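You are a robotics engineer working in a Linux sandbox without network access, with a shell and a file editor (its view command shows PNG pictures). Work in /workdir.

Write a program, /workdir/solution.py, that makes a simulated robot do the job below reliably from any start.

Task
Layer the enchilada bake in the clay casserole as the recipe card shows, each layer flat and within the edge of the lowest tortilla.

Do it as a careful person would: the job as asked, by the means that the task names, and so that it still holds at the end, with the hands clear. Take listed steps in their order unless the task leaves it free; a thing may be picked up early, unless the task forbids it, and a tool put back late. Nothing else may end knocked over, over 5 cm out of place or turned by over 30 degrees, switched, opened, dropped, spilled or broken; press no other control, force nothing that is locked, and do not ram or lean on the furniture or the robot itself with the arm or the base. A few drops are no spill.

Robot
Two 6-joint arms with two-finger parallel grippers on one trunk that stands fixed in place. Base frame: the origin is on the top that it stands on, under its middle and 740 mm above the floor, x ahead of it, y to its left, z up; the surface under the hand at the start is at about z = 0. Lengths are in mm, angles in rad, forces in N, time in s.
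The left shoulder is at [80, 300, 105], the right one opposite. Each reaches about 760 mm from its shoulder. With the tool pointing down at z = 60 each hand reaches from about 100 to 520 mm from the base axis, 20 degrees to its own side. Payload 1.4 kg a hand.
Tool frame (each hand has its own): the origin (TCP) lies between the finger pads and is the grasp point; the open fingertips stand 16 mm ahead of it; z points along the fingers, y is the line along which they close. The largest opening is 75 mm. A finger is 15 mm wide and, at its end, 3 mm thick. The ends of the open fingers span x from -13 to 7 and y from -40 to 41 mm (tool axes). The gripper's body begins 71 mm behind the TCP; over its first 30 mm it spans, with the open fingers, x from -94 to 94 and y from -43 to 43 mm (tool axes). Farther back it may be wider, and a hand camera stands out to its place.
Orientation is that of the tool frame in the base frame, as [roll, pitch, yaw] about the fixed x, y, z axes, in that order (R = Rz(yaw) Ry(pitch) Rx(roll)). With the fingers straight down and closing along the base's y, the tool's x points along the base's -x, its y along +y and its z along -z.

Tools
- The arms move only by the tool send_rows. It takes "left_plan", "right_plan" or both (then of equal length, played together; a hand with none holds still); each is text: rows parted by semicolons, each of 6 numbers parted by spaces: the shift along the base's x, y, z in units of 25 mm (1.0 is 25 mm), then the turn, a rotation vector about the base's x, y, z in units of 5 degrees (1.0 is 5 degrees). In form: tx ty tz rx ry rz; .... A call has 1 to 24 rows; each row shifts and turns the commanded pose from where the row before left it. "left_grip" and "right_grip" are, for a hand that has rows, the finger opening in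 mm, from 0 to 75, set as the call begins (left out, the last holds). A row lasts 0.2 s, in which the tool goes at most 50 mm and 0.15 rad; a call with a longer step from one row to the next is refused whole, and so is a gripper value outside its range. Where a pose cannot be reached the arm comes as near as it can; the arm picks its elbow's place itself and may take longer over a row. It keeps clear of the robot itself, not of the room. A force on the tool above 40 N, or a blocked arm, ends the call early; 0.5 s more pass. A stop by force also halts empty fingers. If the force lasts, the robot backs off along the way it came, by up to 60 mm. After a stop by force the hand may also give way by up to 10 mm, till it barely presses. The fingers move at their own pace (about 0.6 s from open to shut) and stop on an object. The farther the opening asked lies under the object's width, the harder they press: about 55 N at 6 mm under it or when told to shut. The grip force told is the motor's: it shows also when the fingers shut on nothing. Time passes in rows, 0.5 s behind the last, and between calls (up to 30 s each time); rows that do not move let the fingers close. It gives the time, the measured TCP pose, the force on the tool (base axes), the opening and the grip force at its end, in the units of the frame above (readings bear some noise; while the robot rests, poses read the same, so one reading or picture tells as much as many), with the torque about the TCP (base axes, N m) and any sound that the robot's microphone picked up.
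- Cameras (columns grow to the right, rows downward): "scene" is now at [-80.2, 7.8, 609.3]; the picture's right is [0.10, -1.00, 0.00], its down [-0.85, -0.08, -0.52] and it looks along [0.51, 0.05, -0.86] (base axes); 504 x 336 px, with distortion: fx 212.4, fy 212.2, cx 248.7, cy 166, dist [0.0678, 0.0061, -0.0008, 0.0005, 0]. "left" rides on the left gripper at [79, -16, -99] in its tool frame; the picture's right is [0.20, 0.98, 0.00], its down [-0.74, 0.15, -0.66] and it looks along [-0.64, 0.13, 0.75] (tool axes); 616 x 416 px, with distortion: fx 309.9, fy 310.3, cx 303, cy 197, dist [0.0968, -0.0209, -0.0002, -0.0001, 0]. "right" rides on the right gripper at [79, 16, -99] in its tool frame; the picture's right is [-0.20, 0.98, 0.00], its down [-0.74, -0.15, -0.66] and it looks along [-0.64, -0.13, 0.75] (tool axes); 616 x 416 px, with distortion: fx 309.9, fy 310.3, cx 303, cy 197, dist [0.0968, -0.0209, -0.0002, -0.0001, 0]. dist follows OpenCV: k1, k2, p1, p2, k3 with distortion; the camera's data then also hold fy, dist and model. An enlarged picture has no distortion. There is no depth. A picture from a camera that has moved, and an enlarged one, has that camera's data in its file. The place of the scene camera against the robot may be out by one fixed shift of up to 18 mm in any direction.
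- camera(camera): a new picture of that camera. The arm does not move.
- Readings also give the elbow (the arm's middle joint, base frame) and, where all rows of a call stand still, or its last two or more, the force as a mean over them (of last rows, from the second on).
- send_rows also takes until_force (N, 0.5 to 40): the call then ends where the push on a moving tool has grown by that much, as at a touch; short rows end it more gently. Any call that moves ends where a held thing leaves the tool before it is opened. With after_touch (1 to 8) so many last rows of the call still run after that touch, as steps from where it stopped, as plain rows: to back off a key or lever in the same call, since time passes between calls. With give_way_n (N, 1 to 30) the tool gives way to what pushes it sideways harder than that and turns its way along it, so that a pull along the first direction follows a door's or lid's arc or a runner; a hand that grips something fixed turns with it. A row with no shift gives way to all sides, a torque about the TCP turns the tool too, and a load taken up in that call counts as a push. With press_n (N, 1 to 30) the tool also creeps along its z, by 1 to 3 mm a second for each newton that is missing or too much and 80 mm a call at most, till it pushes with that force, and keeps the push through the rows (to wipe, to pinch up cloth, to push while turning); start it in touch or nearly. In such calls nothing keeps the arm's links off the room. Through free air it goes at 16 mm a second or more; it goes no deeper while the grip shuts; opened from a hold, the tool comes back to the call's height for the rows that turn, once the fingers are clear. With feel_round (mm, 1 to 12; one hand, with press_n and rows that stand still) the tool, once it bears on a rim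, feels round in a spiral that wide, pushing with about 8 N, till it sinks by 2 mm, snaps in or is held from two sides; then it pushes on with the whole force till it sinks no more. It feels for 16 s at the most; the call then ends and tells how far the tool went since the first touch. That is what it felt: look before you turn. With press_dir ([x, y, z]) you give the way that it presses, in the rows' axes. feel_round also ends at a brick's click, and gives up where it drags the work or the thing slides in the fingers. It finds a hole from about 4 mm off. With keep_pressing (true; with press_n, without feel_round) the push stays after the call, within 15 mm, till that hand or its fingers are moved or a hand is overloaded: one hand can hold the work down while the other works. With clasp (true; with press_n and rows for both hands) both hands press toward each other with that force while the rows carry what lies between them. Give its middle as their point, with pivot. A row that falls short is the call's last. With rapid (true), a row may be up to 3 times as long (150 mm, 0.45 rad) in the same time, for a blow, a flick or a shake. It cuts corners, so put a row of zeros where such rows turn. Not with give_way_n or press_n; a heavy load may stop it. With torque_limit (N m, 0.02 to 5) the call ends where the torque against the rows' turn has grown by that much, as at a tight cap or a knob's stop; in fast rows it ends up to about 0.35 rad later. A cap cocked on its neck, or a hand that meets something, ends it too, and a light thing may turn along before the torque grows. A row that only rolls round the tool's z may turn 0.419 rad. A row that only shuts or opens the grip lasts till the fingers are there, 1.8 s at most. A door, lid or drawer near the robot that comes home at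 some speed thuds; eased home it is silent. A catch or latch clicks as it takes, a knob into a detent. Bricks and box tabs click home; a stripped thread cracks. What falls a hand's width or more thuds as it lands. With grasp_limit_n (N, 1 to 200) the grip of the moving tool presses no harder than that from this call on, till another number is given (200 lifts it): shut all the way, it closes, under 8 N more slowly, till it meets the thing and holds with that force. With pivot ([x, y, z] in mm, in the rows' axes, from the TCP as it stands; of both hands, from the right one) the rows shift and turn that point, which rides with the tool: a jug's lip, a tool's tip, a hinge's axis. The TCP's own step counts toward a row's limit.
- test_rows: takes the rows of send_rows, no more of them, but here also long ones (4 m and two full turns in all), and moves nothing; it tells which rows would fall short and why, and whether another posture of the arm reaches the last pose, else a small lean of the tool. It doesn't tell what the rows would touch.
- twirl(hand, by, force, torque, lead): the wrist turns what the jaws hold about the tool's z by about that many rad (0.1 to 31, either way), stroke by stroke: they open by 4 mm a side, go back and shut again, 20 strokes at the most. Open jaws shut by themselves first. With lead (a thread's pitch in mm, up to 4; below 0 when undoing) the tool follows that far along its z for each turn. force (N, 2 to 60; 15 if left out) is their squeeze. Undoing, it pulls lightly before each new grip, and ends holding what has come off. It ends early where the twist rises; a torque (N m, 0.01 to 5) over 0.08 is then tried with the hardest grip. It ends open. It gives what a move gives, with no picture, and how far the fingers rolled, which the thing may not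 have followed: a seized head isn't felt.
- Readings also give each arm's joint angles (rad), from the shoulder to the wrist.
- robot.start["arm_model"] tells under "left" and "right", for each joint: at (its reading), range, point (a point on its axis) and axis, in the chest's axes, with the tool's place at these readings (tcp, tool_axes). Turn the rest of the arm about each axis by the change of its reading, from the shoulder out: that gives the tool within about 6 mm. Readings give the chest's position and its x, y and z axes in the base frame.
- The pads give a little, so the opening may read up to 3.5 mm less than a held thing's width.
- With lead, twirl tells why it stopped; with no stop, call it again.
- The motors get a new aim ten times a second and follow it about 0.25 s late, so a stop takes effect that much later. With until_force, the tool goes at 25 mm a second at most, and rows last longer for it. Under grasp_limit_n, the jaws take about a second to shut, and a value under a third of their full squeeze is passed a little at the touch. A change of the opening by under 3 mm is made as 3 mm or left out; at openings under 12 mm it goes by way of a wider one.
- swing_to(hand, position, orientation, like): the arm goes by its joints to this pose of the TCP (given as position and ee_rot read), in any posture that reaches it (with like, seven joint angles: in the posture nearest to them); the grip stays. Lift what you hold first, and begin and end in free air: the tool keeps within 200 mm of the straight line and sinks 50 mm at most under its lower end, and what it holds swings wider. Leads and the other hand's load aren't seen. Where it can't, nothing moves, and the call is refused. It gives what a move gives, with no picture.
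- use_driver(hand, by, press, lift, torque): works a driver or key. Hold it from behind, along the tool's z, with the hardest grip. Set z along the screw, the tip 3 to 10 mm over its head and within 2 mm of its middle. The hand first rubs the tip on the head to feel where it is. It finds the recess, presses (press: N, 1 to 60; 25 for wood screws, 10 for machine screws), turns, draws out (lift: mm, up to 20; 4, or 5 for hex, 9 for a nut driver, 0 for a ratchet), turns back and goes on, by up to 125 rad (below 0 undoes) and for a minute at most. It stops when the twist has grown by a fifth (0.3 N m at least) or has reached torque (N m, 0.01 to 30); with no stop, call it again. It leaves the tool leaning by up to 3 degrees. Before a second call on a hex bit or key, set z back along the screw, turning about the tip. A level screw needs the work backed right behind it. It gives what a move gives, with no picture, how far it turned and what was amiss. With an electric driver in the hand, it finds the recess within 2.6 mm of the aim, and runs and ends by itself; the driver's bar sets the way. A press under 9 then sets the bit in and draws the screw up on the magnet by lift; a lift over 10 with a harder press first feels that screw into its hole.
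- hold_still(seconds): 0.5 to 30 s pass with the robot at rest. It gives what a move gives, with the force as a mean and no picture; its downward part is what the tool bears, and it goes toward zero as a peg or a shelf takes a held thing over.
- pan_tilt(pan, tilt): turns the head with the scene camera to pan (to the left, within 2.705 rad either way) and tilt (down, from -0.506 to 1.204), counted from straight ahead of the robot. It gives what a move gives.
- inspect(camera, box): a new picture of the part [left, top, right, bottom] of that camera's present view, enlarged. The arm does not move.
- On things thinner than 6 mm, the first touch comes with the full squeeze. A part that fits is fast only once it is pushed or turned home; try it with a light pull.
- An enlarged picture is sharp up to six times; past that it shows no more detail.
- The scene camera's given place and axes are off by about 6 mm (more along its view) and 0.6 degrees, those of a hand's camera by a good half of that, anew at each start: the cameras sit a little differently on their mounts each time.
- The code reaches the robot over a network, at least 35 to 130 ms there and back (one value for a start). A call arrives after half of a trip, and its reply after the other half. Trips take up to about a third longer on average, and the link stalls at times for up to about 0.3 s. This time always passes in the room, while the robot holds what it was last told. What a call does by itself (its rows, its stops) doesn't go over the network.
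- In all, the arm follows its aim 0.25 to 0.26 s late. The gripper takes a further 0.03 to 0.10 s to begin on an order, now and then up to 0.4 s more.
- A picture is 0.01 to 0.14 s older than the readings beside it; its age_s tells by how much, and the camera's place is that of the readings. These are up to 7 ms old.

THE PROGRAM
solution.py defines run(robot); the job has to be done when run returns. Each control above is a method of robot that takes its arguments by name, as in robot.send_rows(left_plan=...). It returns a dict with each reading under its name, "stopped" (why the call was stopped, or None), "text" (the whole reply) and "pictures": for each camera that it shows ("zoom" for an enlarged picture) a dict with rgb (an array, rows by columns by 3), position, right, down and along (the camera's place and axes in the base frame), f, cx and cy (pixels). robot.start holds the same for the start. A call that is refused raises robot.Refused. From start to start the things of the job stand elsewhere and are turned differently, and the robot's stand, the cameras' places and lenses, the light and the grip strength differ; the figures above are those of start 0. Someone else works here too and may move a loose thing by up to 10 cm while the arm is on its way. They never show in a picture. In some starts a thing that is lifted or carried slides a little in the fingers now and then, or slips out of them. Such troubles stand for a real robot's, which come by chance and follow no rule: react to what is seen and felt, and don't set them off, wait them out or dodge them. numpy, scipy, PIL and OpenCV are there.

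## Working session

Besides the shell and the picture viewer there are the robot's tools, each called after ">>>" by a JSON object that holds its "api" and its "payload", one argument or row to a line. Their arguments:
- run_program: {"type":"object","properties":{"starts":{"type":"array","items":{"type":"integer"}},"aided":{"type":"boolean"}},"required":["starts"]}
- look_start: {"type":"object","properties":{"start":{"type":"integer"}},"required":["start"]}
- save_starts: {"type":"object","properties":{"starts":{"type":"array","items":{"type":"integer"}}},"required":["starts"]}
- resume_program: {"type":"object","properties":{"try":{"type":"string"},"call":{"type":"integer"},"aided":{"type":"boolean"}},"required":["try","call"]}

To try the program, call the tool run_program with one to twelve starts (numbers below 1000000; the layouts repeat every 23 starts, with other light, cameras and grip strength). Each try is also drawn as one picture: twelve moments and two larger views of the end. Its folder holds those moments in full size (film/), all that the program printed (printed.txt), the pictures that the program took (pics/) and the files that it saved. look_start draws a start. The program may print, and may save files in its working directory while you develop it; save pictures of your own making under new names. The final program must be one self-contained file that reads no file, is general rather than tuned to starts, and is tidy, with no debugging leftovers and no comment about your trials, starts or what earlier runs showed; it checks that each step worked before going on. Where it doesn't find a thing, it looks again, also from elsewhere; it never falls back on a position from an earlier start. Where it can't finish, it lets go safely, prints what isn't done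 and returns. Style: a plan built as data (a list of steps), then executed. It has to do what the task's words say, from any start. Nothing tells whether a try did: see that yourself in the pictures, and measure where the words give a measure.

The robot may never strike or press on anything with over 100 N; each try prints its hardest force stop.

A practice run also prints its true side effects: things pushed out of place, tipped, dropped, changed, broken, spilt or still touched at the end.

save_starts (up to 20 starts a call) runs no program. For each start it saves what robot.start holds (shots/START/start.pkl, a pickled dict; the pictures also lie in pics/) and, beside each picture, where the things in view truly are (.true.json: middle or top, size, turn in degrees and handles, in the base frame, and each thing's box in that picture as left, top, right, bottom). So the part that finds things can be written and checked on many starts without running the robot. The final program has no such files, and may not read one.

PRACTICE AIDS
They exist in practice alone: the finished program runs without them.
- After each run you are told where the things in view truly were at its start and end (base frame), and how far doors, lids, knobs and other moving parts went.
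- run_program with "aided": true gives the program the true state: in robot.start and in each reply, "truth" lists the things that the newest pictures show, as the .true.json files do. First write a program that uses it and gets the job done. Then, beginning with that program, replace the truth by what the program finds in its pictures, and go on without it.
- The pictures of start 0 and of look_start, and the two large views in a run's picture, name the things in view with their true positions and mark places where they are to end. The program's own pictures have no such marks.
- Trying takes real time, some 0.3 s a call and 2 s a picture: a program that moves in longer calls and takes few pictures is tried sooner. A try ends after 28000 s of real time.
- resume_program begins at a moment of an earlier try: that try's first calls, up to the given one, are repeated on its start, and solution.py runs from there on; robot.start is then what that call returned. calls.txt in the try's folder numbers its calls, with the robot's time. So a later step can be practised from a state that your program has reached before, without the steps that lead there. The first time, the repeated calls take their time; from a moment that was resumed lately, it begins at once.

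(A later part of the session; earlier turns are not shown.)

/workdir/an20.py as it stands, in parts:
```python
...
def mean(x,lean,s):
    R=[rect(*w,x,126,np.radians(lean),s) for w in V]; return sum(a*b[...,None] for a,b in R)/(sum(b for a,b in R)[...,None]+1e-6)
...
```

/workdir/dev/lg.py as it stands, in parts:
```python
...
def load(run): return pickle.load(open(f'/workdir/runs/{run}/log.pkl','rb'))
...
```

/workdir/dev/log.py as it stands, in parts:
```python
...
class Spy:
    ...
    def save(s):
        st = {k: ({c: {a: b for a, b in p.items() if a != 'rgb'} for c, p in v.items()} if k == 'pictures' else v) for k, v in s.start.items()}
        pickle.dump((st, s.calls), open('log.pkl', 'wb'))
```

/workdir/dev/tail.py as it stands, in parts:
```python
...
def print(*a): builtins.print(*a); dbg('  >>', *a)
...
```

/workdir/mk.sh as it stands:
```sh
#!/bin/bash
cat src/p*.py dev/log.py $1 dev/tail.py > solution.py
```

View /workdir/tmp/z1.png

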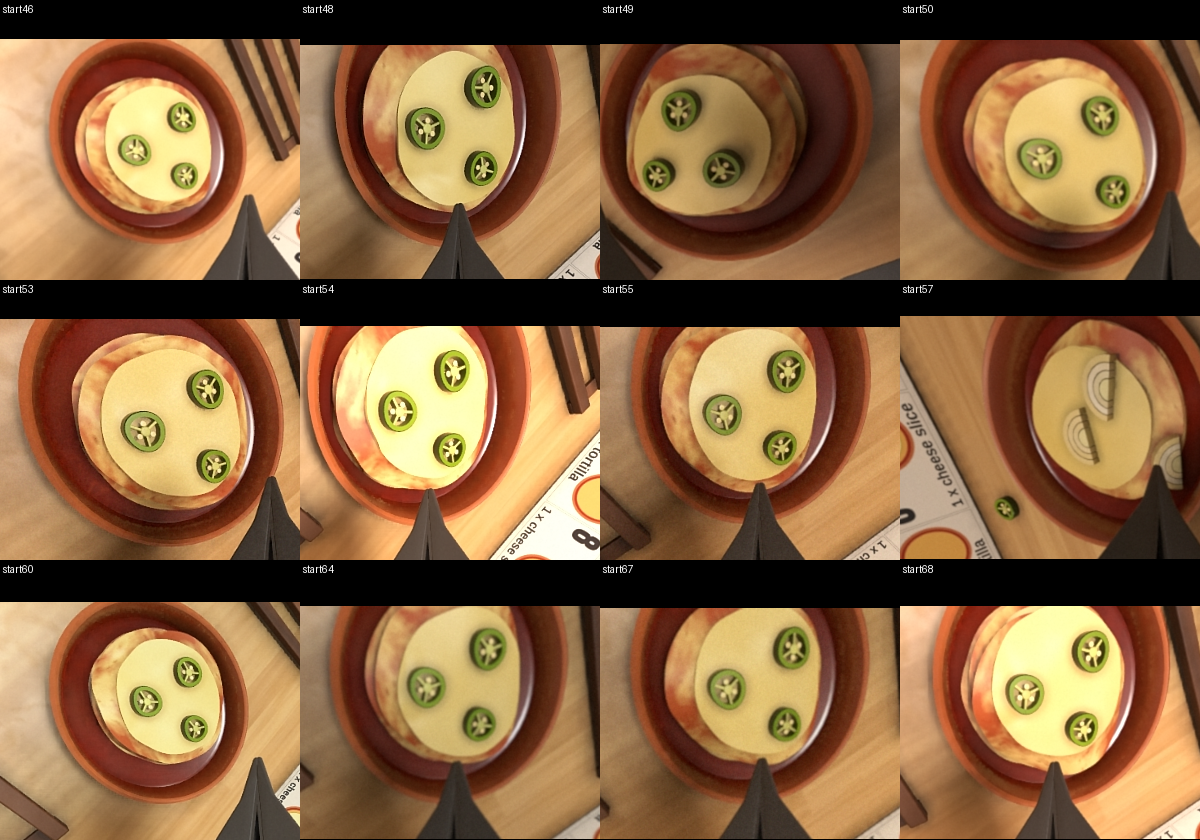

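```bash
cd /workdir && cat > dev/mont2.py <<'E'
"""Montage of some pictures of a try: folder, columns, scale, picture numbers."""
import sys,glob
from PIL import Image,ImageDraw
d,W,s=sys.argv[1],int(sys.argv[2]),float(sys.argv[3]); w,h=int(616*s),int(416*s)
fs=[glob.glob(f'/workdir/runs/{d}/pics/{int(n):03d}_*.png')[0] for n in sys.argv[4:]]
M=Image.new('RGB',(w*W,h*((len(fs)+W-1)//W)))
for i,f in enumerate(fs):
    t=Image.open(f).convert('RGB').resize((w,h),Image.LANCZOS); ImageDraw.Draw(t).text((3,3),f.split('/')[-1][:-4],fill=(255,255,0)); M.paste(t,(w*(i%W),h*(i//W)))
M.save('/workdir/tmp/z1.png')
E
python3 dev/mont2.py 024_start57 4 0.5 337 345 348 352 360 366 370 373 376 594 597 610 613 616 632 638 642 645 666 671
```

```text
(no output)
```

View /workdir/tmp/z1.png

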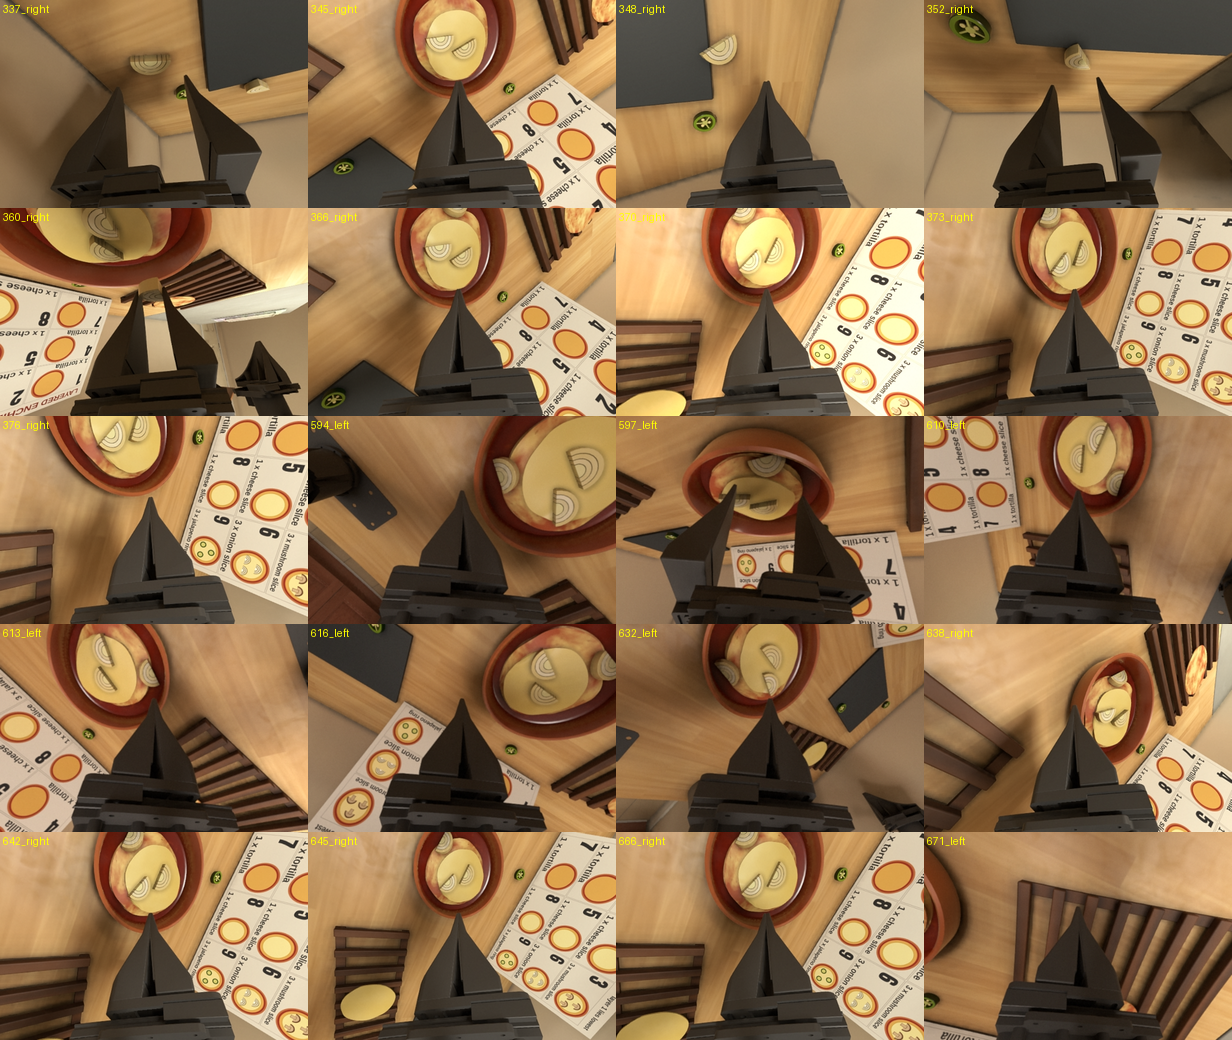

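```bash
cd /workdir && cp solution.py old/final_v1.py && ./mk.sh && sed -n 100,354p src/p2_camera.py
```

```text
    def covers(self, x, y):
        return self.face(x, y) if self.face else np.hypot(x, y) < self.radius


DISH = Kind("casserole", 100.0, 43.0, RED)
TORTILLA = Kind("tortilla", 69.1, 19.0, BRIGHT, (-np.inf, 0.09))
CHEESE = Kind("cheese slice", 56.2, 19.0, BRIGHT, (0.055, np.inf))
MUSHROOM = Kind("mushroom slice", 20.0, 10.0, PALE, (-0.03, 0.04), mushroom_face)
ONION = Kind("onion slice", 24.0, 10.0, PALE, (0.018, 0.11), onion_face)
JALAPENO = Kind("jalapeno ring", 14.0, 10.0, GREEN, (0.12, np.inf))
SHEETS, TOPPINGS = (TORTILLA, CHEESE), (MUSHROOM, ONION, JALAPENO)
ROUNDS = (DISH, *SHEETS)
RIM_WIDTH, DISH_FLOOR, DISH_FLOOR_RADIUS = 6.0, 7.0, 85.0
SHEET_THICKNESS, TOPPING_THICKNESS, SLATE_HEIGHT = 2.0, 10.0, 8.0
SLAT_WIDTH, SLAT_HEIGHT, SLAT_PITCH = 14.0, 18.0, {TORTILLA: 43.7, CHEESE: 46.5}
CARD_WIDTH, CARD_HEIGHT, CARD_OVERHANG, CARD_LEAN = 420.0, 297.0, 35.0, np.radians(27)


# --------------------------------------------------------------------------------- calibration

@dataclass
class Lie:
    """How a topping lies: which way and how far off a step such as the slate begins, its lean on that
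    edge, and the heights of its face and of the step."""
    uphill: float = 0.0
    edge: float = np.inf
    tilt: float = 0.0
    height: float = TOPPING_THICKNESS
    step: float = SLATE_HEIGHT

    @property
    def on_stack(self):
        return self.edge == -np.inf

    @property
    def slope(self):
        return np.tan(self.tilt) * level(self.uphill)

    @property
    def normal(self):
        return np.cos(self.tilt) * (UP - self.slope)


@dataclass(eq=False)
class Landmark:
    """A thing whose middle and wavy outline are part of an arm's calibration."""
    kind: Kind
    index: np.ndarray
    yaw: float = 0.0
    support: float = 0.0
    lie: Lie = None

    def centre(self, state):
        return state[self.index[:3]]

    def outline(self, state, inset=0.0):
        angle = np.arange(72) * 2 * np.pi / 72
        waves = np.c_[np.cos(3 * angle), np.sin(3 * angle), np.cos(7 * angle), np.sin(7 * angle)]
        return ring(self.centre(state), self.kind.radius - inset + waves @ state[self.index[3:]])


class Calibration:
    """A Kalman filter over one arm's errors and the places of the things it has seen."""

    OFFSET, SAG, BASE, MOUNT, TWIST, SLACK = (slice(0, 6), slice(6, 10), slice(10, 13),
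                                              slice(13, 16), slice(16, 19), slice(19, 25))
    SLACK_SIZE = np.array([0.002, 0.002, 0.002, 0.003, 0.004, 0.004])
    PIXEL_NOISE = 1.5

    def __init__(self, side, joints, picture):
        self.side, self.first, self.last = side, joints, joints
        self.lens = Lens(picture)
        axes = np.array([picture["right"], picture["down"], picture["along"]]).T
        camera = make_pose(picture["position"], Rotation.from_matrix(axes).as_matrix())
        self.mount = np.linalg.inv(tool_pose(side, joints)) @ camera
        self.state = np.zeros(25)
        self.state[1], self.state[self.SAG] = -0.021, (0.019, 0.024, 0.15, 0.1)
        spread = np.r_[0.01, 0.012, 0.015, 0.025, 0.03, 0.04, 0.004, 0.008, 0.04, 0.06,
                       3, 3, 3, 4, 3, 4, 0.004, 0.004, 0.004, self.SLACK_SIZE]
        self.covariance = np.diag(spread**2)
        self.landmarks = []

    def bent(self, q, state):
        error = state[self.OFFSET] + state[self.SLACK] + np.zeros_like(q)
        error[..., 1:5] += state[self.SAG] * gravity_load(self.side, q)
        return error

    def base_shift(self, state):
        """The readings are about right where the arm starts, whatever its joints' errors."""
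        error = self.bent(self.first, state) - state[self.SLACK]
        read, true = tool_pose(self.side, np.array([self.first, self.first + error]))
        return state[self.BASE] + place_of(read) - place_of(true)

    def links(self, q, state=None):
        """Where the arm's links truly are at these joint readings."""
        state = self.state if state is None else state
        return shift(self.base_shift(state)) @ np.array(arm_links(self.side, q + self.bent(q, state)))

    def tool(self, q, state=None):
        return self.links(q, state)[-1]

    def joints(self, pose):
        """The joint readings at which the tool is truly at this pose."""
        true = solve_joints(self.side, shift(-self.base_shift(self.state)) @ pose)
        return true - self.bent(true - self.bent(true, self.state), self.state)

    def mounted(self, state=None):
        state = self.state if state is None else state
        return shift(state[self.MOUNT]) @ self.mount @ make_pose(
            np.zeros(3), Rotation.from_rotvec(state[self.TWIST]).as_matrix())

    def camera(self, q, state=None):
        return self.tool(q, state) @ self.mounted(state)

    def project(self, camera, points):
        return self.lens.pixels(seen_from(camera, points))

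    def locate(self, shot, pixel, height):
        """The point at this height that shows at the pixel."""
        camera = self.camera(shot.joints)
        ray = camera[:3, :3] @ self.lens.rays(pixel)
        return place_of(camera) + ray * (height - place_of(camera)[Z]) / ray[Z]

    def free_view(self, opening):
        """The part of the picture that isn't hidden by the hand."""
        width, height = self.lens.size
        hidden = np.zeros((height, width), np.uint8)
        finger = np.r_[FINGER_OUTLINE, [[6, 26, -56], [6, 26, -66], [6, 0, -66], [-75, 2, -58]]]
        for sign in (-1, 1):
            corners = np.clip(self.project(self.mounted(), on_finger(finger, sign, opening)), -5000, 5000)
            cv2.fillConvexPoly(hidden, cv2.convexHull(corners.round().astype(np.int32)), 1)
        slider = self.project(self.mounted(), vector(10, np.array([-40, 0, 40]), -63))
        hidden[int(slider[:, 1].min()):] = 1
        hidden[:1] = hidden[:, :1] = hidden[:, -1:] = 1
        return cv2.dilate(hidden, np.ones((11, 11), np.uint8)) == 0

    def move_on(self, q):
        """The play in the joints settles anew as they turn."""
        keep = np.ones(len(self.state))
        keep[self.SLACK] = np.exp(-norm(q - self.last) / 0.4 - 0.05)
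        self.state = self.state * keep
        self.covariance = self.covariance * np.outer(keep, keep)
        self.covariance[self.SLACK, self.SLACK] += np.diag((1 - keep[self.SLACK]**2) * self.SLACK_SIZE**2)
        self.last = q

    def add(self, kind, centre, height_spread=0.1):
        landmark = Landmark(kind, len(self.state) + np.arange(7))
        self.state = np.r_[self.state, centre, np.zeros(4)]
        self.covariance = np.pad(self.covariance, (0, 7))
        self.covariance[landmark.index, landmark.index] = np.r_[40, 40, height_spread,
                                                                np.full(4, 0.6 if kind in SHEETS else 0.01)]**2
        self.landmarks.append(landmark)
        return landmark

    def drop(self, landmark):
        self.state = np.delete(self.state, landmark.index)
        self.covariance = np.delete(np.delete(self.covariance, landmark.index, 0), landmark.index, 1)
        self.landmarks.remove(landmark)
        for other in self.landmarks:
            other.index = other.index - 7 * (other.index[0] > landmark.index[0])

    def loosen(self, landmark, spread):
        """Allows that the thing may have shifted by about that much."""
        self.covariance[landmark.index[:2], landmark.index[:2]] += spread**2

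    def centre(self, landmark):
        return landmark.centre(self.state)

    def known(self, *kinds):
        return [landmark for landmark in self.landmarks if landmark.kind in kinds]

    def nearest(self, kind, place, within):
        near = [m for m in self.known(kind) if norm((self.centre(m) - place)[:2]) < within]
        return min(near, key=lambda m: norm(self.centre(m) - place), default=None)

    def fuse(self, measure, landmarks, reaches, noise=PIXEL_NOISE):
        """Updates the filter; measure(reach) gives a function that tells a state's misses, in pixels."""
        prior, weight = self.state.copy(), np.linalg.inv(self.covariance)
        used = np.concatenate([np.arange(self.SLACK.stop), *(landmark.index for landmark in landmarks)])
        nudges = np.diag(np.sqrt(np.diag(self.covariance)) * 1e-3)[used]
        for reach in reaches:
            misses, origin = measure(reach), self.state
            miss = misses(origin)
            slope = np.zeros((len(miss), len(origin)))
            slope[:, used] = np.array([(misses(origin + nudge) - miss) / nudge.max() for nudge in nudges]).T
            for _ in range(4):
                left = miss + slope @ (self.state - origin)
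                trust = slope.T / (noise**2 * (1 + (left / (reach / 3))**2))
                information = weight + trust @ slope
                self.state = self.state - np.linalg.solve(information, trust @ left + weight @ (self.state - prior))
        self.covariance = np.linalg.inv(information)

    def fit_points(self, shot, landmarks, pixels, noise):
        """Refines the filter from the pixels at which the landmarks' middles show."""
        def misses(state):
            centres = np.array([landmark.centre(state) for landmark in landmarks])
            return (self.project(self.camera(shot.joints, state), centres) - pixels).ravel()

        self.fuse(lambda reach: misses, landmarks, (300, 8 * noise), noise)

    def fit_outlines(self, outlines, curves, landmarks, reaches):
        """Pulls outlines onto the edges in pictures; tells for each how many points show and how many fit.

        outlines(state) gives the pixels of each; curves holds for each the image, its mask of
        usable pixels, the least contrast, and which points count.
        """
        def search(reach):
            for pixels, (image, free, least, counts) in zip(outlines(self.state), curves):
                normals, edges, clear = find_edges(image, pixels, reach, least)
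                shown = lookup(free, pixels) & counts
                yield normals * (shown & clear & lookup(free, edges))[:, None], edges, shown, pixels

        def measure(reach):
            normals, edges, *_ = map(np.concatenate, zip(*search(reach)))
            return lambda state: ((np.concatenate(outlines(state)) - edges) * normals).sum(1)

        self.fuse(measure, landmarks, reaches)
        return [(shown.sum(), (normals.any(1) & (norm(pixels - edges) < 1.5)).sum())
                for normals, edges, shown, pixels in search(3)]

    def fit_fingers(self, shots, opening):
        """Finds how the camera sits on the hand, from the fingers' outline against changing backgrounds."""
        image = tinted(np.mean([shot.rgb for shot in shots], 0), BRIGHT)
        outline = subdivide(FINGER_OUTLINE, 6)
        fingers = [on_finger(outline, sign, opening)[::-sign] for sign in (-1, 1)]
        curves = [(-image, np.ones(image.shape, bool), 0.05, True)] * 2
        self.fit_outlines(lambda state: [self.project(self.mounted(state), finger) for finger in fingers],
                          curves, [], (24, 12, 5, 3))

    def fit_rounds(self, shot, landmarks, reaches=(10, 5, 3)):
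        """Refines the filter from the edges of round things, and notes each one's share of fitting edge."""
        if not landmarks:
            return
        eye = place_of(self.camera(shot.joints))
        parts, curves = [], []
        for landmark in landmarks:
            if landmark.kind is DISH:
                rim = landmark.outline(self.state)
                outward = (rim - self.centre(landmark)) / DISH.radius
                wall_hidden = ((eye - rim) * outward).sum(1) < 0.1 * (eye[Z] - DISH.height)
                parts += [(landmark, 0.0), (landmark, RIM_WIDTH)]
                curves += [(shot.channel(RED), shot.free, 0.035, wall_hidden),
                           (-shot.channel((0.5, 0.5, 0)), shot.free, 0.035, True)]
            else:
                parts.append((landmark, 0.0))
                curves.append((shot.channel(landmark.kind.tint), shot.free, 0.04, True))

        def outlines(state):
            camera = self.camera(shot.joints, state)
            return [self.project(camera, landmark.outline(state, inset)) for landmark, inset in parts]

        counts = self.fit_outlines(outlines, curves, landmarks, reaches)
        for landmark in landmarks:
            shown, fitting = np.sum([c for c, part in zip(counts, parts) if part[0] is landmark], 0)
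            landmark.support = fitting / max(shown, 20)
```

>>> {"api": "run_program", "payload": {
  "starts": [57],
  "aided": true
}}

```text
start 57: the program ran to its end; ended at 747 s after 447 calls; force stops 0; side effects: none; picture: runs/025_start57/film.png
truly, at the start (base frame, mm): sauced tortilla middle [284.0, 378.0, 19.0], its own corners [[342.0, 341.0, 18.0], [321.0, 436.0, 19.0], [226.0, 416.0, 19.0], [247.0, 320.0, 19.0]], 100% lying open; sauced tortilla middle [248.0, 540.0, 19.0], its own corners [[317.0, 539.0, 19.0], [250.0, 609.0, 19.0], [179.0, 542.0, 19.0], [246.0, 471.0, 19.0]], 100% lying open; sauced tortilla middle [411.0, 491.0, 19.0], its own corners [[471.0, 526.0, 19.0], [377.0, 551.0, 19.0], [351.0, 458.0, 19.0], [445.0, 431.0, 19.0]], 100% lying open; cheese slice middle [212.0, -111.0, 19.0], its own corners [[258.0, -142.0, 19.0], [242.0, -65.0, 19.0], [165.0, -80.0, 19.0], [181.0, -158.0, 19.0]], 100% lying open; cheese slice middle [238.0, -241.0, 19.0], its own corners [[293.0, -250.0, 19.0], [247.0, -186.0, 19.0], [183.0, -231.0, 19.0], [229.0, -296.0, 19.0]], 100% lying open; cheese slice middle [265.0, -370.0, 19.0], its own corners [[320.0, -355.0, 19.0], [251.0, -316.0, 19.0], [211.0, -384.0, 19.0], [279.0, -425.0, 19.0]], 100% lying open; mushroom slice middle [419.0, -55.0, 5.0], turned 179.0 degrees; mushroom slice middle [496.0, 27.0, 5.0], turned 101.0 degrees; onion slice middle [439.0, -298.0, 13.0], turned 144.0 degrees; onion slice middle [572.0, -278.0, 9.0], turned -149.0 degrees; onion slice middle [472.0, -400.0, 5.0], turned -111.0 degrees; jalapeno ring middle [486.0, 201.0, 5.0], turned 80.0 degrees; jalapeno ring middle [398.0, -160.0, 13.0], turned -125.0 degrees; jalapeno ring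 middle [546.0, -372.0, 5.0], turned 144.0 degrees; clay casserole middle [316.0, 133.0, 22.0], turned -85.0 degrees; filling board middle [471.0, -219.0, 4.0], turned -90.0 degrees
truly, at the end (base frame, mm): sauced tortilla middle [315.0, 121.0, 8.0], its own corners [[314.0, 53.0, 8.0], [384.0, 120.0, 8.0], [316.0, 191.0, 8.0], [247.0, 123.0, 9.0]], 100% lying open; sauced tortilla middle [314.0, 119.0, 19.0], its own corners [[328.0, 53.0, 14.0], [380.0, 133.0, 20.0], [300.0, 187.0, 19.0], [247.0, 105.0, 11.0]], 100% lying open; sauced tortilla middle [320.0, 117.0, 31.0], its own corners [[384.0, 95.0, 22.0], [342.0, 179.0, 28.0], [257.0, 139.0, 30.0], [295.0, 52.0, 28.0]], 100% lying open; cheese slice middle [323.0, 120.0, 37.0], its own corners [[292.0, 74.0, 39.0], [368.0, 90.0, 30.0], [355.0, 166.0, 36.0], [276.0, 152.0, 38.0]], 100% lying open; cheese slice middle [321.0, 118.0, 23.0], its own corners [[340.0, 171.0, 21.0], [269.0, 137.0, 23.0], [302.0, 66.0, 25.0], [374.0, 99.0, 22.0]], 100% lying open; jalapeno ring middle [350.0, 120.0, 45.0], turned 48.0 degrees; jalapeno ring middle [299.0, 94.0, 45.0], turned -79.0 degrees; jalapeno ring middle [300.0, 152.0, 45.0], turned -151.0 degrees; clay casserole middle [316.0, 133.0, 22.0], turned -85.0 degrees; square slatted rack middle [340.0, 475.0, 9.0], turned -78.0 degrees; long slatted rack middle [238.0, -241.0, 9.0], turned -78.0 degrees; filling board middle [471.0, -219.0, 4.0], turned -90.0 degrees
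layer 3, mushroom slice 1 of 3: the mushroom slice has been moved
The bake is layered.
```

```bash
cd /workdir && python3 - <<'E'
from PIL import Image
d='runs/024_start57/pics/'
M=Image.new('RGB',(1200,400))
for i,(n,b) in enumerate([('352_right',(200,20,440,260)),('360_right',(180,20,420,260)),('366_right',(160,0,400,240))]):
    M.paste(Image.open(d+n+'.png').crop(b).resize((400,400),Image.LANCZOS),(400*i,0))
M.save('tmp/z1.png')
E
python3 -c "
import json,numpy as np
for n in ('348','352','360'):
    j=json.load(open('/workdir/runs/024_start57/pics/%s_right.json'%n)); print(n,j['position'],np.round(j['along'],2))
"; grep -A6 "layer 6, onion" runs/025_start57/dbg.txt | cut -c1-170 | grep -v "^--"
```

```text
348 [553.5, -259.1, 203.7] [ 0.36 -0.4  -0.84]
352 [448.7, -302.2, 125.1] [ 0.88  0.14 -0.46]
360 [201.7, 28.6, 144.0] [ 0.55  0.81 -0.21]
== layer 6, onion slice 1 of 3 t 425 cpu 49
   pinch right [440,-296,18] on[1,2,0] tilt [0,0] turn 1 hd 325 p 72 r 0 off [0.1,0.0,-7.1] w 40 clear [78]
   grip 0 -> 21.6 tip [438.4,-296.9,9.3] hd -34 p 72 3.8
   held [-0.9,0.0,-8.4] 21.6
   grip 34 -> 33.6 tip [301.9,91.9,36.2] hd 67 p 72 0.0
== layer 6, onion slice 2 of 3 t 454 cpu 52
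   card 0.79
   pinch right [472,-398,10] on[0,2,0] tilt [0,0] turn 98 hd 350 p 72 r 0 off [-3.0,1.5,-6.8] w 61 clear [22]
   grip 0 -> 41.8 tip [468.0,-396.3,1.5] hd -10 p 72 6.8
   held [-4.0,1.5,-8.0] 41.8
   grip 54 -> 53.8 tip [300.5,147.4,41.3] hd 60 p 72 0.0
== layer 6, onion slice 3 of 3 t 487 cpu 55
   pinch right [572,-277,13] on[0,1,-1] tilt [-16,6] turn 176 hd 20 p 68 r 0 off [4.7,0.2,-5.8] w 40 clear [50]
   grip 0 -> 21.8 tip [575.2,-275.3,3.0] hd 19 p 68 4.4
   held [6.5,0.2,-4.9] 21.6
   grip 34 -> 33.6 tip [354.6,126.1,43.1] hd 60 p 52 0.1
== check layer 6 t 519 cpu 57
   laid [33,2] [-14,30] [-18,-28] views 1 strays 0
```

View /workdir/tmp/z1.png

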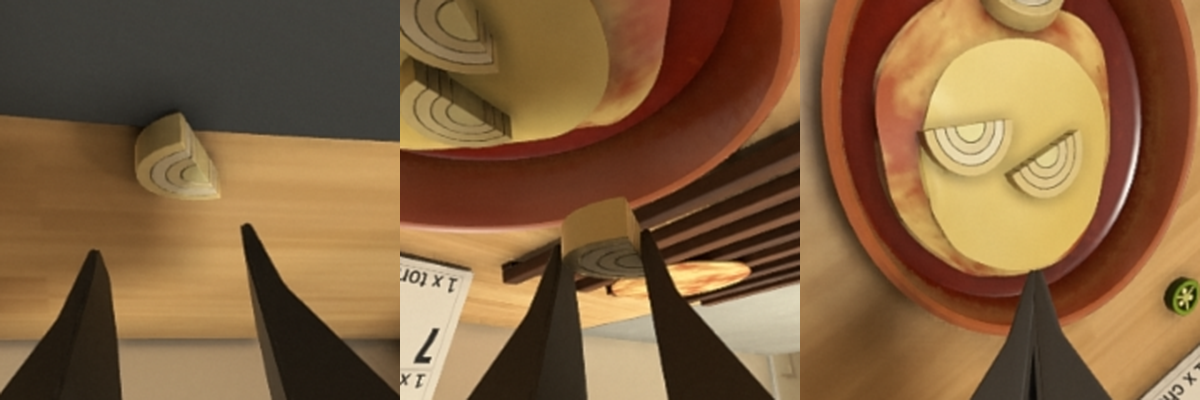

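```bash
cd /workdir && cat dev/errs.py; for s in 68 67 55; do echo $s: $(ls runs/024_start$s/pics/*left.png | sed 's/.*\///;s/_left.png//' | tail -8); done; python3 dev/errs.py 023 025 2>&1 | tail -42 | cut -c1-150
```

```text
exec(open('/workdir/dev/rp.py').read())
def rows(name):
    r=Run(name); N=pickle.load(open(r.dir+'/notes.pkl','rb')); out=[]
    for e in [n for n in N if n[0]=='choose_edge']:
        tr=next((n for n in N if n[0]=='choose_trailing' and n[1]>e[1] and n[2]==e[2] and n[6]==5),None)
        if not tr or sum(n[0]=='choose_edge' and n[2]==e[2] for n in N)>1: continue
        L=int(e[2][6]); what='tort' if 'tort' in e[2] else 'chee'
        k=next((k for k,x in enumerate(r.snaps) if x['i']>tr[1] and x['step'].startswith('check')),None)
        if k is None: continue
        T=r.truth(k); d=[np.array(t['centre']) for t in T if 'cass' in t['name']]
        if not d: continue
        S=[t for t in T if what in t['name'] and norm((t['centre']-d[0])[:2])<60]
        if not S: continue
        top=max(S,key=lambda t:t['centre'][2])
        if abs(top['centre'][2]-r.snaps[k]['height'])>9: continue
        err=(top['centre']-d[0]-(r.snaps[k]['off'] if L>1 else 0))@spin(Z,tr[4]['heading'])[:3,:3]
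        out.append(dict(run=name,L=L,what=what,arm=e[3],pitch=np.degrees(e[4]['pitch']),roll=np.sign(e[4]['roll']),aside=tr[4]['offset'][1],along=tr[4]['offset'][0],p1=np.degrees(tr[4]['pitch']),hd=np.degrees(e[4]['heading']),hd1=np.degrees(tr[4]['heading']),ex=err[0],ey=err[1],pl=e[4]['offset'],n=next(x['w'] for x in r.snaps if x['i']>tr[1])))
    return out
if __name__=='__main__':
    R=[x for p in sys.argv[1:] for d in sorted(glob.glob(f'/workdir/runs/{p}_start*')) for x in rows(os.path.basename(d))]
    pickle.dump(R,open('/workdir/tmp/errs.pkl','wb')); np.set_printoptions(precision=2)
    for nm,f in (('tort upper 57',lambda x:x['what']=='tort' and x['L']>1 and x['pitch']<62),('tort first 57',lambda x:x['L']==1 and x['pitch']<62),('tort steep',lambda x:x['what']=='tort' and x['pitch']>62),('cheese',lambda x:x['what']=='chee')):
        Q=[x for x in R if f(x)]
        if len(Q)<5: continue
        A=np.array([[1,x['aside'],x['roll'],x['along']-np.mean([y['along'] for y in Q])] for x in Q])
        for key in ('ex','ey'):
            y=np.array([x[key] for x in Q]); c=np.linalg.lstsq(A,y,rcond=None)[0]; res=y-A@c
            print(nm,len(Q),key,'mean %.1f sd %.1f max %.1f'%(y.mean(),y.std(),abs(y).max()),'coef(1,aside,roll,along)',c,'res sd %.1f max %.1f'%(res.std(),abs(res).max()),'n+',int((A[:,2]>0).sum()))
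68: 405 456 459 463 472 477 480 488
67: 352 399 402 406 414 420 423 430
55: 374 377 380 385 390 394 397 403
tort upper 57 15 ex mean -0.4 sd 2.8 max 6.8 coef(1,aside,roll,along) [-1.1   0.06 -1.68  0.79] res sd 1.4 max 3.9 n+ 5
tort upper 57 15 ey mean 0.7 sd 3.4 max 9.1 coef(1,aside,roll,along) [ 1.37 -0.13  1.22 -0.72] res sd 2.8 max 5.7 n+ 5
tort steep 7 ex mean -0.2 sd 3.4 max 6.6 coef(1,aside,roll,along) [ 1.27 -0.45  0.08  0.92] res sd 1.6 max 3.2 n+ 3
tort steep 7 ey mean -7.7 sd 5.3 max 13.2 coef(1,aside,roll,along) [-9.94  0.85  2.91  0.65] res sd 2.1 max 3.9 n+ 3
cheese 23 ex mean -0.4 sd 2.6 max 6.9 coef(1,aside,roll,along) [-0.3  -0.08 -0.31  0.24] res sd 2.4 max 5.8 n+ 14
cheese 23 ey mean 0.8 sd 4.2 max 8.2 coef(1,aside,roll,along) [ 1.14  0.17 -1.76 -0.27] res sd 3.8 max 6.5 n+ 14
```

```bash
cd /workdir && ls -d runs/*/ | sed 's/runs.//;s/_start.*//' | uniq -c | tail -12 | tr '\n' ';'; ls runs/*/notes.pkl | sed 's/runs.//;s/_start.*//' | uniq -c | tr '\n' ';'; echo; python3 dev/errs.py $(ls runs/*/notes.pkl | sed 's/runs.//;s/_start.*//' | uniq) 2>&1 | cut -c1-150; python3 - <<'E'
import pickle,numpy as np
R=pickle.load(open('/workdir/tmp/errs.pkl','rb'))
for x in sorted([x for x in R if x['what']=='tort' and x['L']>1 and x['run']>='021'],key=lambda x:x['along']):
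    print(x['run'][1:].replace('_start','/'),x['L'],x['arm'][0],'p%d r%d'%(x['pitch'],x['roll']),'plan %.1f %.0f'%tuple(x['pl'][:2]),'meas %.1f %.1f'%(x['along'],x['aside']),'err %.1f %.1f'%(x['ex'],x['ey']),'p1 %d'%x['p1'])
E
```

```text
      1 014;      2 015;      1 016;     12 017;      3 018;      5 019;     12 020;      8 021;      4 022;      8 023;     12 024;      1 025;     12 017;      3 018;      5 019;     12 020;      8 021;      4 022;      8 023;      1 025;
Traceback (most recent call last):
  File "/workdir/dev/errs.py", line 20, in <module>
    R=[x for p in sys.argv[1:] for d in sorted(glob.glob(f'/workdir/runs/{p}_start*')) for x in rows(os.path.basename(d))]
                                                                                                ~~~~^^^^^^^^^^^^^^^^^^^^^
  File "/workdir/dev/errs.py", line 7, in rows
    L=int(e[2][6]); what='tort' if 'tort' in e[2] else 'chee'
          ~~~~^^^
IndexError: string index out of range
23/37 4 l p57 r1 plan -50.1 3 meas -55.8 5.6 err -6.8 5.9 p1 58
23/22 7 l p57 r-1 plan -49.0 12 meas -54.1 8.7 err -1.3 -0.9 p1 58
23/37 7 l p57 r1 plan -49.8 3 meas -54.0 8.3 err -4.6 1.0 p1 58
23/10 7 l p57 r1 plan -49.8 3 meas -53.5 7.0 err -4.5 9.1 p1 58
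25/57 4 l p57 r-1 plan -49.8 0 meas -52.6 -0.5 err 0.4 -3.6 p1 58
23/10 4 l p57 r-1 plan -50.2 0 meas -51.5 0.2 err 1.7 1.0 p1 58
23/23 4 l p57 r-1 plan -49.8 -6 meas -51.4 -4.6 err 1.2 -1.8 p1 58
23/19 4 l p57 r-1 plan -49.6 -9 meas -51.1 -8.8 err -0.6 3.6 p1 58
23/1 7 l p57 r-1 plan -49.3 3 meas -51.0 2.7 err 1.6 2.3 p1 58
23/13 4 l p57 r-1 plan -50.2 3 meas -50.1 3.5 err 0.7 1.5 p1 58
25/57 7 l p57 r-1 plan -50.3 3 meas -49.4 -0.3 err 4.6 -1.5 p1 58
23/1 4 l p57 r-1 plan -50.2 -3 meas -49.3 -4.8 err 1.0 -2.0 p1 58
23/22 4 l p57 r-1 plan -50.3 3 meas -48.6 0.5 err -1.2 1.3 p1 58
23/19 7 l p57 r1 plan -49.8 3 meas -48.1 5.4 err 0.7 -3.0 p1 58
23/13 7 l p57 r1 plan -49.6 6 meas -47.5 8.7 err 1.2 -2.3 p1 58
```

```bash
cd /workdir && sed -i "s/        L=int(e\[2\]\[6\]); /        if not e[2].startswith('layer'): continue\n        L=int(e[2][6]); /" dev/errs.py && for r in 017 018 019 020 021 022; do echo -n "$r: "; grep -h "SHEET_SPRING =\|SHEET_SPRING=" runs/${r}_*/solution.py | sort -u | tr '\n' ' '; grep -h "==" runs/${r}_*/dbg.txt | sed -n 2p; done; python3 dev/errs.py 020 021 022 023 025 2>&1 | cut -c1-150
```

```text
017: == layer 1, tortilla 1 of 1 t 76 cpu 14
018: 019: == survey t 0 cpu 0
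020: == layer 1, tortilla 1 of 1 t 78 cpu 11
021: SHEET_SPRING = 2.0 == layer 1, tortilla 0 t 77 cpu 11
022: SPOT_RING, SHEET_SPRING = 33.0, 2.0 == layer 1, tortilla 1 of 1 t 78 cpu 13
tort upper 57 29 ex mean 1.5 sd 3.1 max 6.8 coef(1,aside,roll,along) [ 0.91 -0.   -1.06  0.86] res sd 2.1 max 5.9 n+ 7
tort upper 57 29 ey mean 0.1 sd 2.6 max 9.1 coef(1,aside,roll,along) [ 0.64 -0.08  0.8  -0.52] res sd 2.2 max 6.4 n+ 7
tort first 57 15 ex mean 2.4 sd 3.2 max 8.3 coef(1,aside,roll,along) [ 1.29  0.31 -1.29  0.63] res sd 2.9 max 6.9 n+ 0
tort first 57 15 ey mean -0.6 sd 1.6 max 4.8 coef(1,aside,roll,along) [-0.34 -0.08  0.34 -0.39] res sd 1.5 max 4.0 n+ 0
tort steep 20 ex mean 0.6 sd 3.1 max 6.9 coef(1,aside,roll,along) [ 0.94 -0.21 -0.54  0.41] res sd 2.3 max 4.4 n+ 9
tort steep 20 ey mean -3.7 sd 5.7 max 14.4 coef(1,aside,roll,along) [-3.98  0.25  2.36  1.13] res sd 4.2 max 8.4 n+ 9
cheese 62 ex mean 0.4 sd 3.1 max 9.8 coef(1,aside,roll,along) [ 0.38  0.09 -0.24  0.28] res sd 2.9 max 9.8 n+ 34
cheese 62 ey mean -0.3 sd 2.9 max 8.2 coef(1,aside,roll,along) [-0.34  0.03  0.06 -0.27] res sd 2.8 max 7.1 n+ 34
```

```bash
cd /workdir && python3 dev/errs.py 017 020 021 022 023 025 >/dev/null 2>&1; cat > dev/bite.py <<'E'
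import pickle,numpy as np
R=pickle.load(open('/workdir/tmp/errs.pkl','rb')); np.set_printoptions(precision=2,suppress=True)
for x in R:
    x['mx']=x['along']+2*(x['run']>='021')-x['pl'][0]; x['my']=x['aside']-x['pl'][1]
    x['tx']=x['along']-x['ex']-x['pl'][0]; x['ty']=x['aside']-x['ey']-x['pl'][1]; x['py']=x['pl'][1]; x['one']=1; x['left']=x['arm']=='left'
def fit(Q,key,regs):
    A=np.array([[x[r] for r in regs] for x in Q],float); y=np.array([x[key] for x in Q]); c=np.linalg.lstsq(A,y,rcond=None)[0]
    H=A@np.linalg.pinv(A); loo=(y-A@c)/(1-np.diag(H)); return '%s~%s %s loo rms %.1f max %.1f'%(key,'+'.join(regs),c,np.sqrt((loo**2).mean()),abs(loo).max())
for nm,f in (('tort upper 57',lambda x:x['what']=='tort' and x['L']>1 and x['pitch']<62),('tort first 57',lambda x:x['L']==1 and x['pitch']<62),('cheese',lambda x:x['what']=='chee')):
    Q=[x for x in R if f(x)]
    now=lambda a:'%.1f/%.1f'%(np.sqrt(np.mean(np.square(a))),np.abs(a).max())
    print(nm,len(Q),'now x',now([x['mx']-2-x['tx'] for x in Q]),'y',now([x['my']-x['ty'] for x in Q]),'meas sd',np.std([[x['mx'],x['my']] for x in Q],0),'mean',np.mean([[x['mx'],x['my']] for x in Q],0))
    for key,regs in (('tx',['one']),('tx',['one','mx']),('tx',['one','mx','roll']),('ty',['one']),('ty',['one','my']),('ty',['one','my','py']),('ty',['one','my','roll']),('ty',['one','my','mx'])): print('   ',fit(Q,key,regs))
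E
python3 dev/bite.py
```

```text
tort upper 57 40 now x 2.7/6.8 y 2.8/9.1 meas sd [1.94 1.83] mean [1.09 0.58]
    tx~one [-0.65] loo rms 2.8 max 6.1
    tx~one+mx [-1.25  0.55] loo rms 2.7 max 5.4
    tx~one+mx+roll [-0.88  0.58  0.68] loo rms 2.7 max 6.6
    ty~one [1.05] loo rms 3.1 max 6.3
    ty~one+my [0.59 0.78] loo rms 2.9 max 9.9
    ty~one+my+py [ 0.64  0.76 -0.11] loo rms 2.9 max 9.7
    ty~one+my+roll [-0.09  0.94 -1.  ] loo rms 2.9 max 9.3
    ty~one+my+mx [0.03 0.88 0.47] loo rms 2.8 max 9.1
tort first 57 27 now x 4.6/18.4 y 2.7/7.2 meas sd [1.75 1.42] mean [1.68 1.26]
    tx~one [0.82] loo rms 4.9 max 17.4
    tx~one+mx [-0.5   0.78] loo rms 4.7 max 17.8
    tx~one+mx+roll [-1.06  0.88 -0.46] loo rms 4.8 max 17.8
    ty~one [2.26] loo rms 3.3 max 7.9
    ty~one+my [0.52 1.38] loo rms 2.7 max 6.4
    ty~one+my+py [ 0.46  1.17 -0.16] loo rms 2.7 max 5.9
    ty~one+my+roll [-1.63  1.32 -2.61] loo rms 2.3 max 6.0
    ty~one+my+mx [ 1.45  1.3  -0.49] loo rms 2.7 max 6.4
cheese 94 now x 3.0/10.5 y 4.0/14.0 meas sd [2.95 1.9 ] mean [0.32 0.07]
    tx~one [-0.8] loo rms 3.9 max 10.9
    tx~one+mx [-1.08  0.87] loo rms 2.9 max 9.9
    tx~one+mx+roll [-1.04  0.88 -0.32] loo rms 2.9 max 9.7
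    ty~one [1.02] loo rms 4.2 max 14.7
    ty~one+my [0.96 0.83] loo rms 3.9 max 13.5
    ty~one+my+py [0.92 0.82 0.09] loo rms 3.9 max 13.2
    ty~one+my+roll [0.88 0.74 0.71] loo rms 3.9 max 14.8
    ty~one+my+mx [0.91 0.77 0.18] loo rms 3.9 max 14.1
```

```bash
cd /workdir && python3 - <<'E'
from PIL import Image
M=Image.new('RGB',(1232,832))
for i,(s,n) in enumerate([(68,480),(68,488),(55,397),(55,403)]):
    M.paste(Image.open(f'runs/024_start{s}/pics/{n}_left.png'),(616*(i%2),416*(i//2)))
M.save('tmp/z1.png')
E
```

```text
(no output)
```

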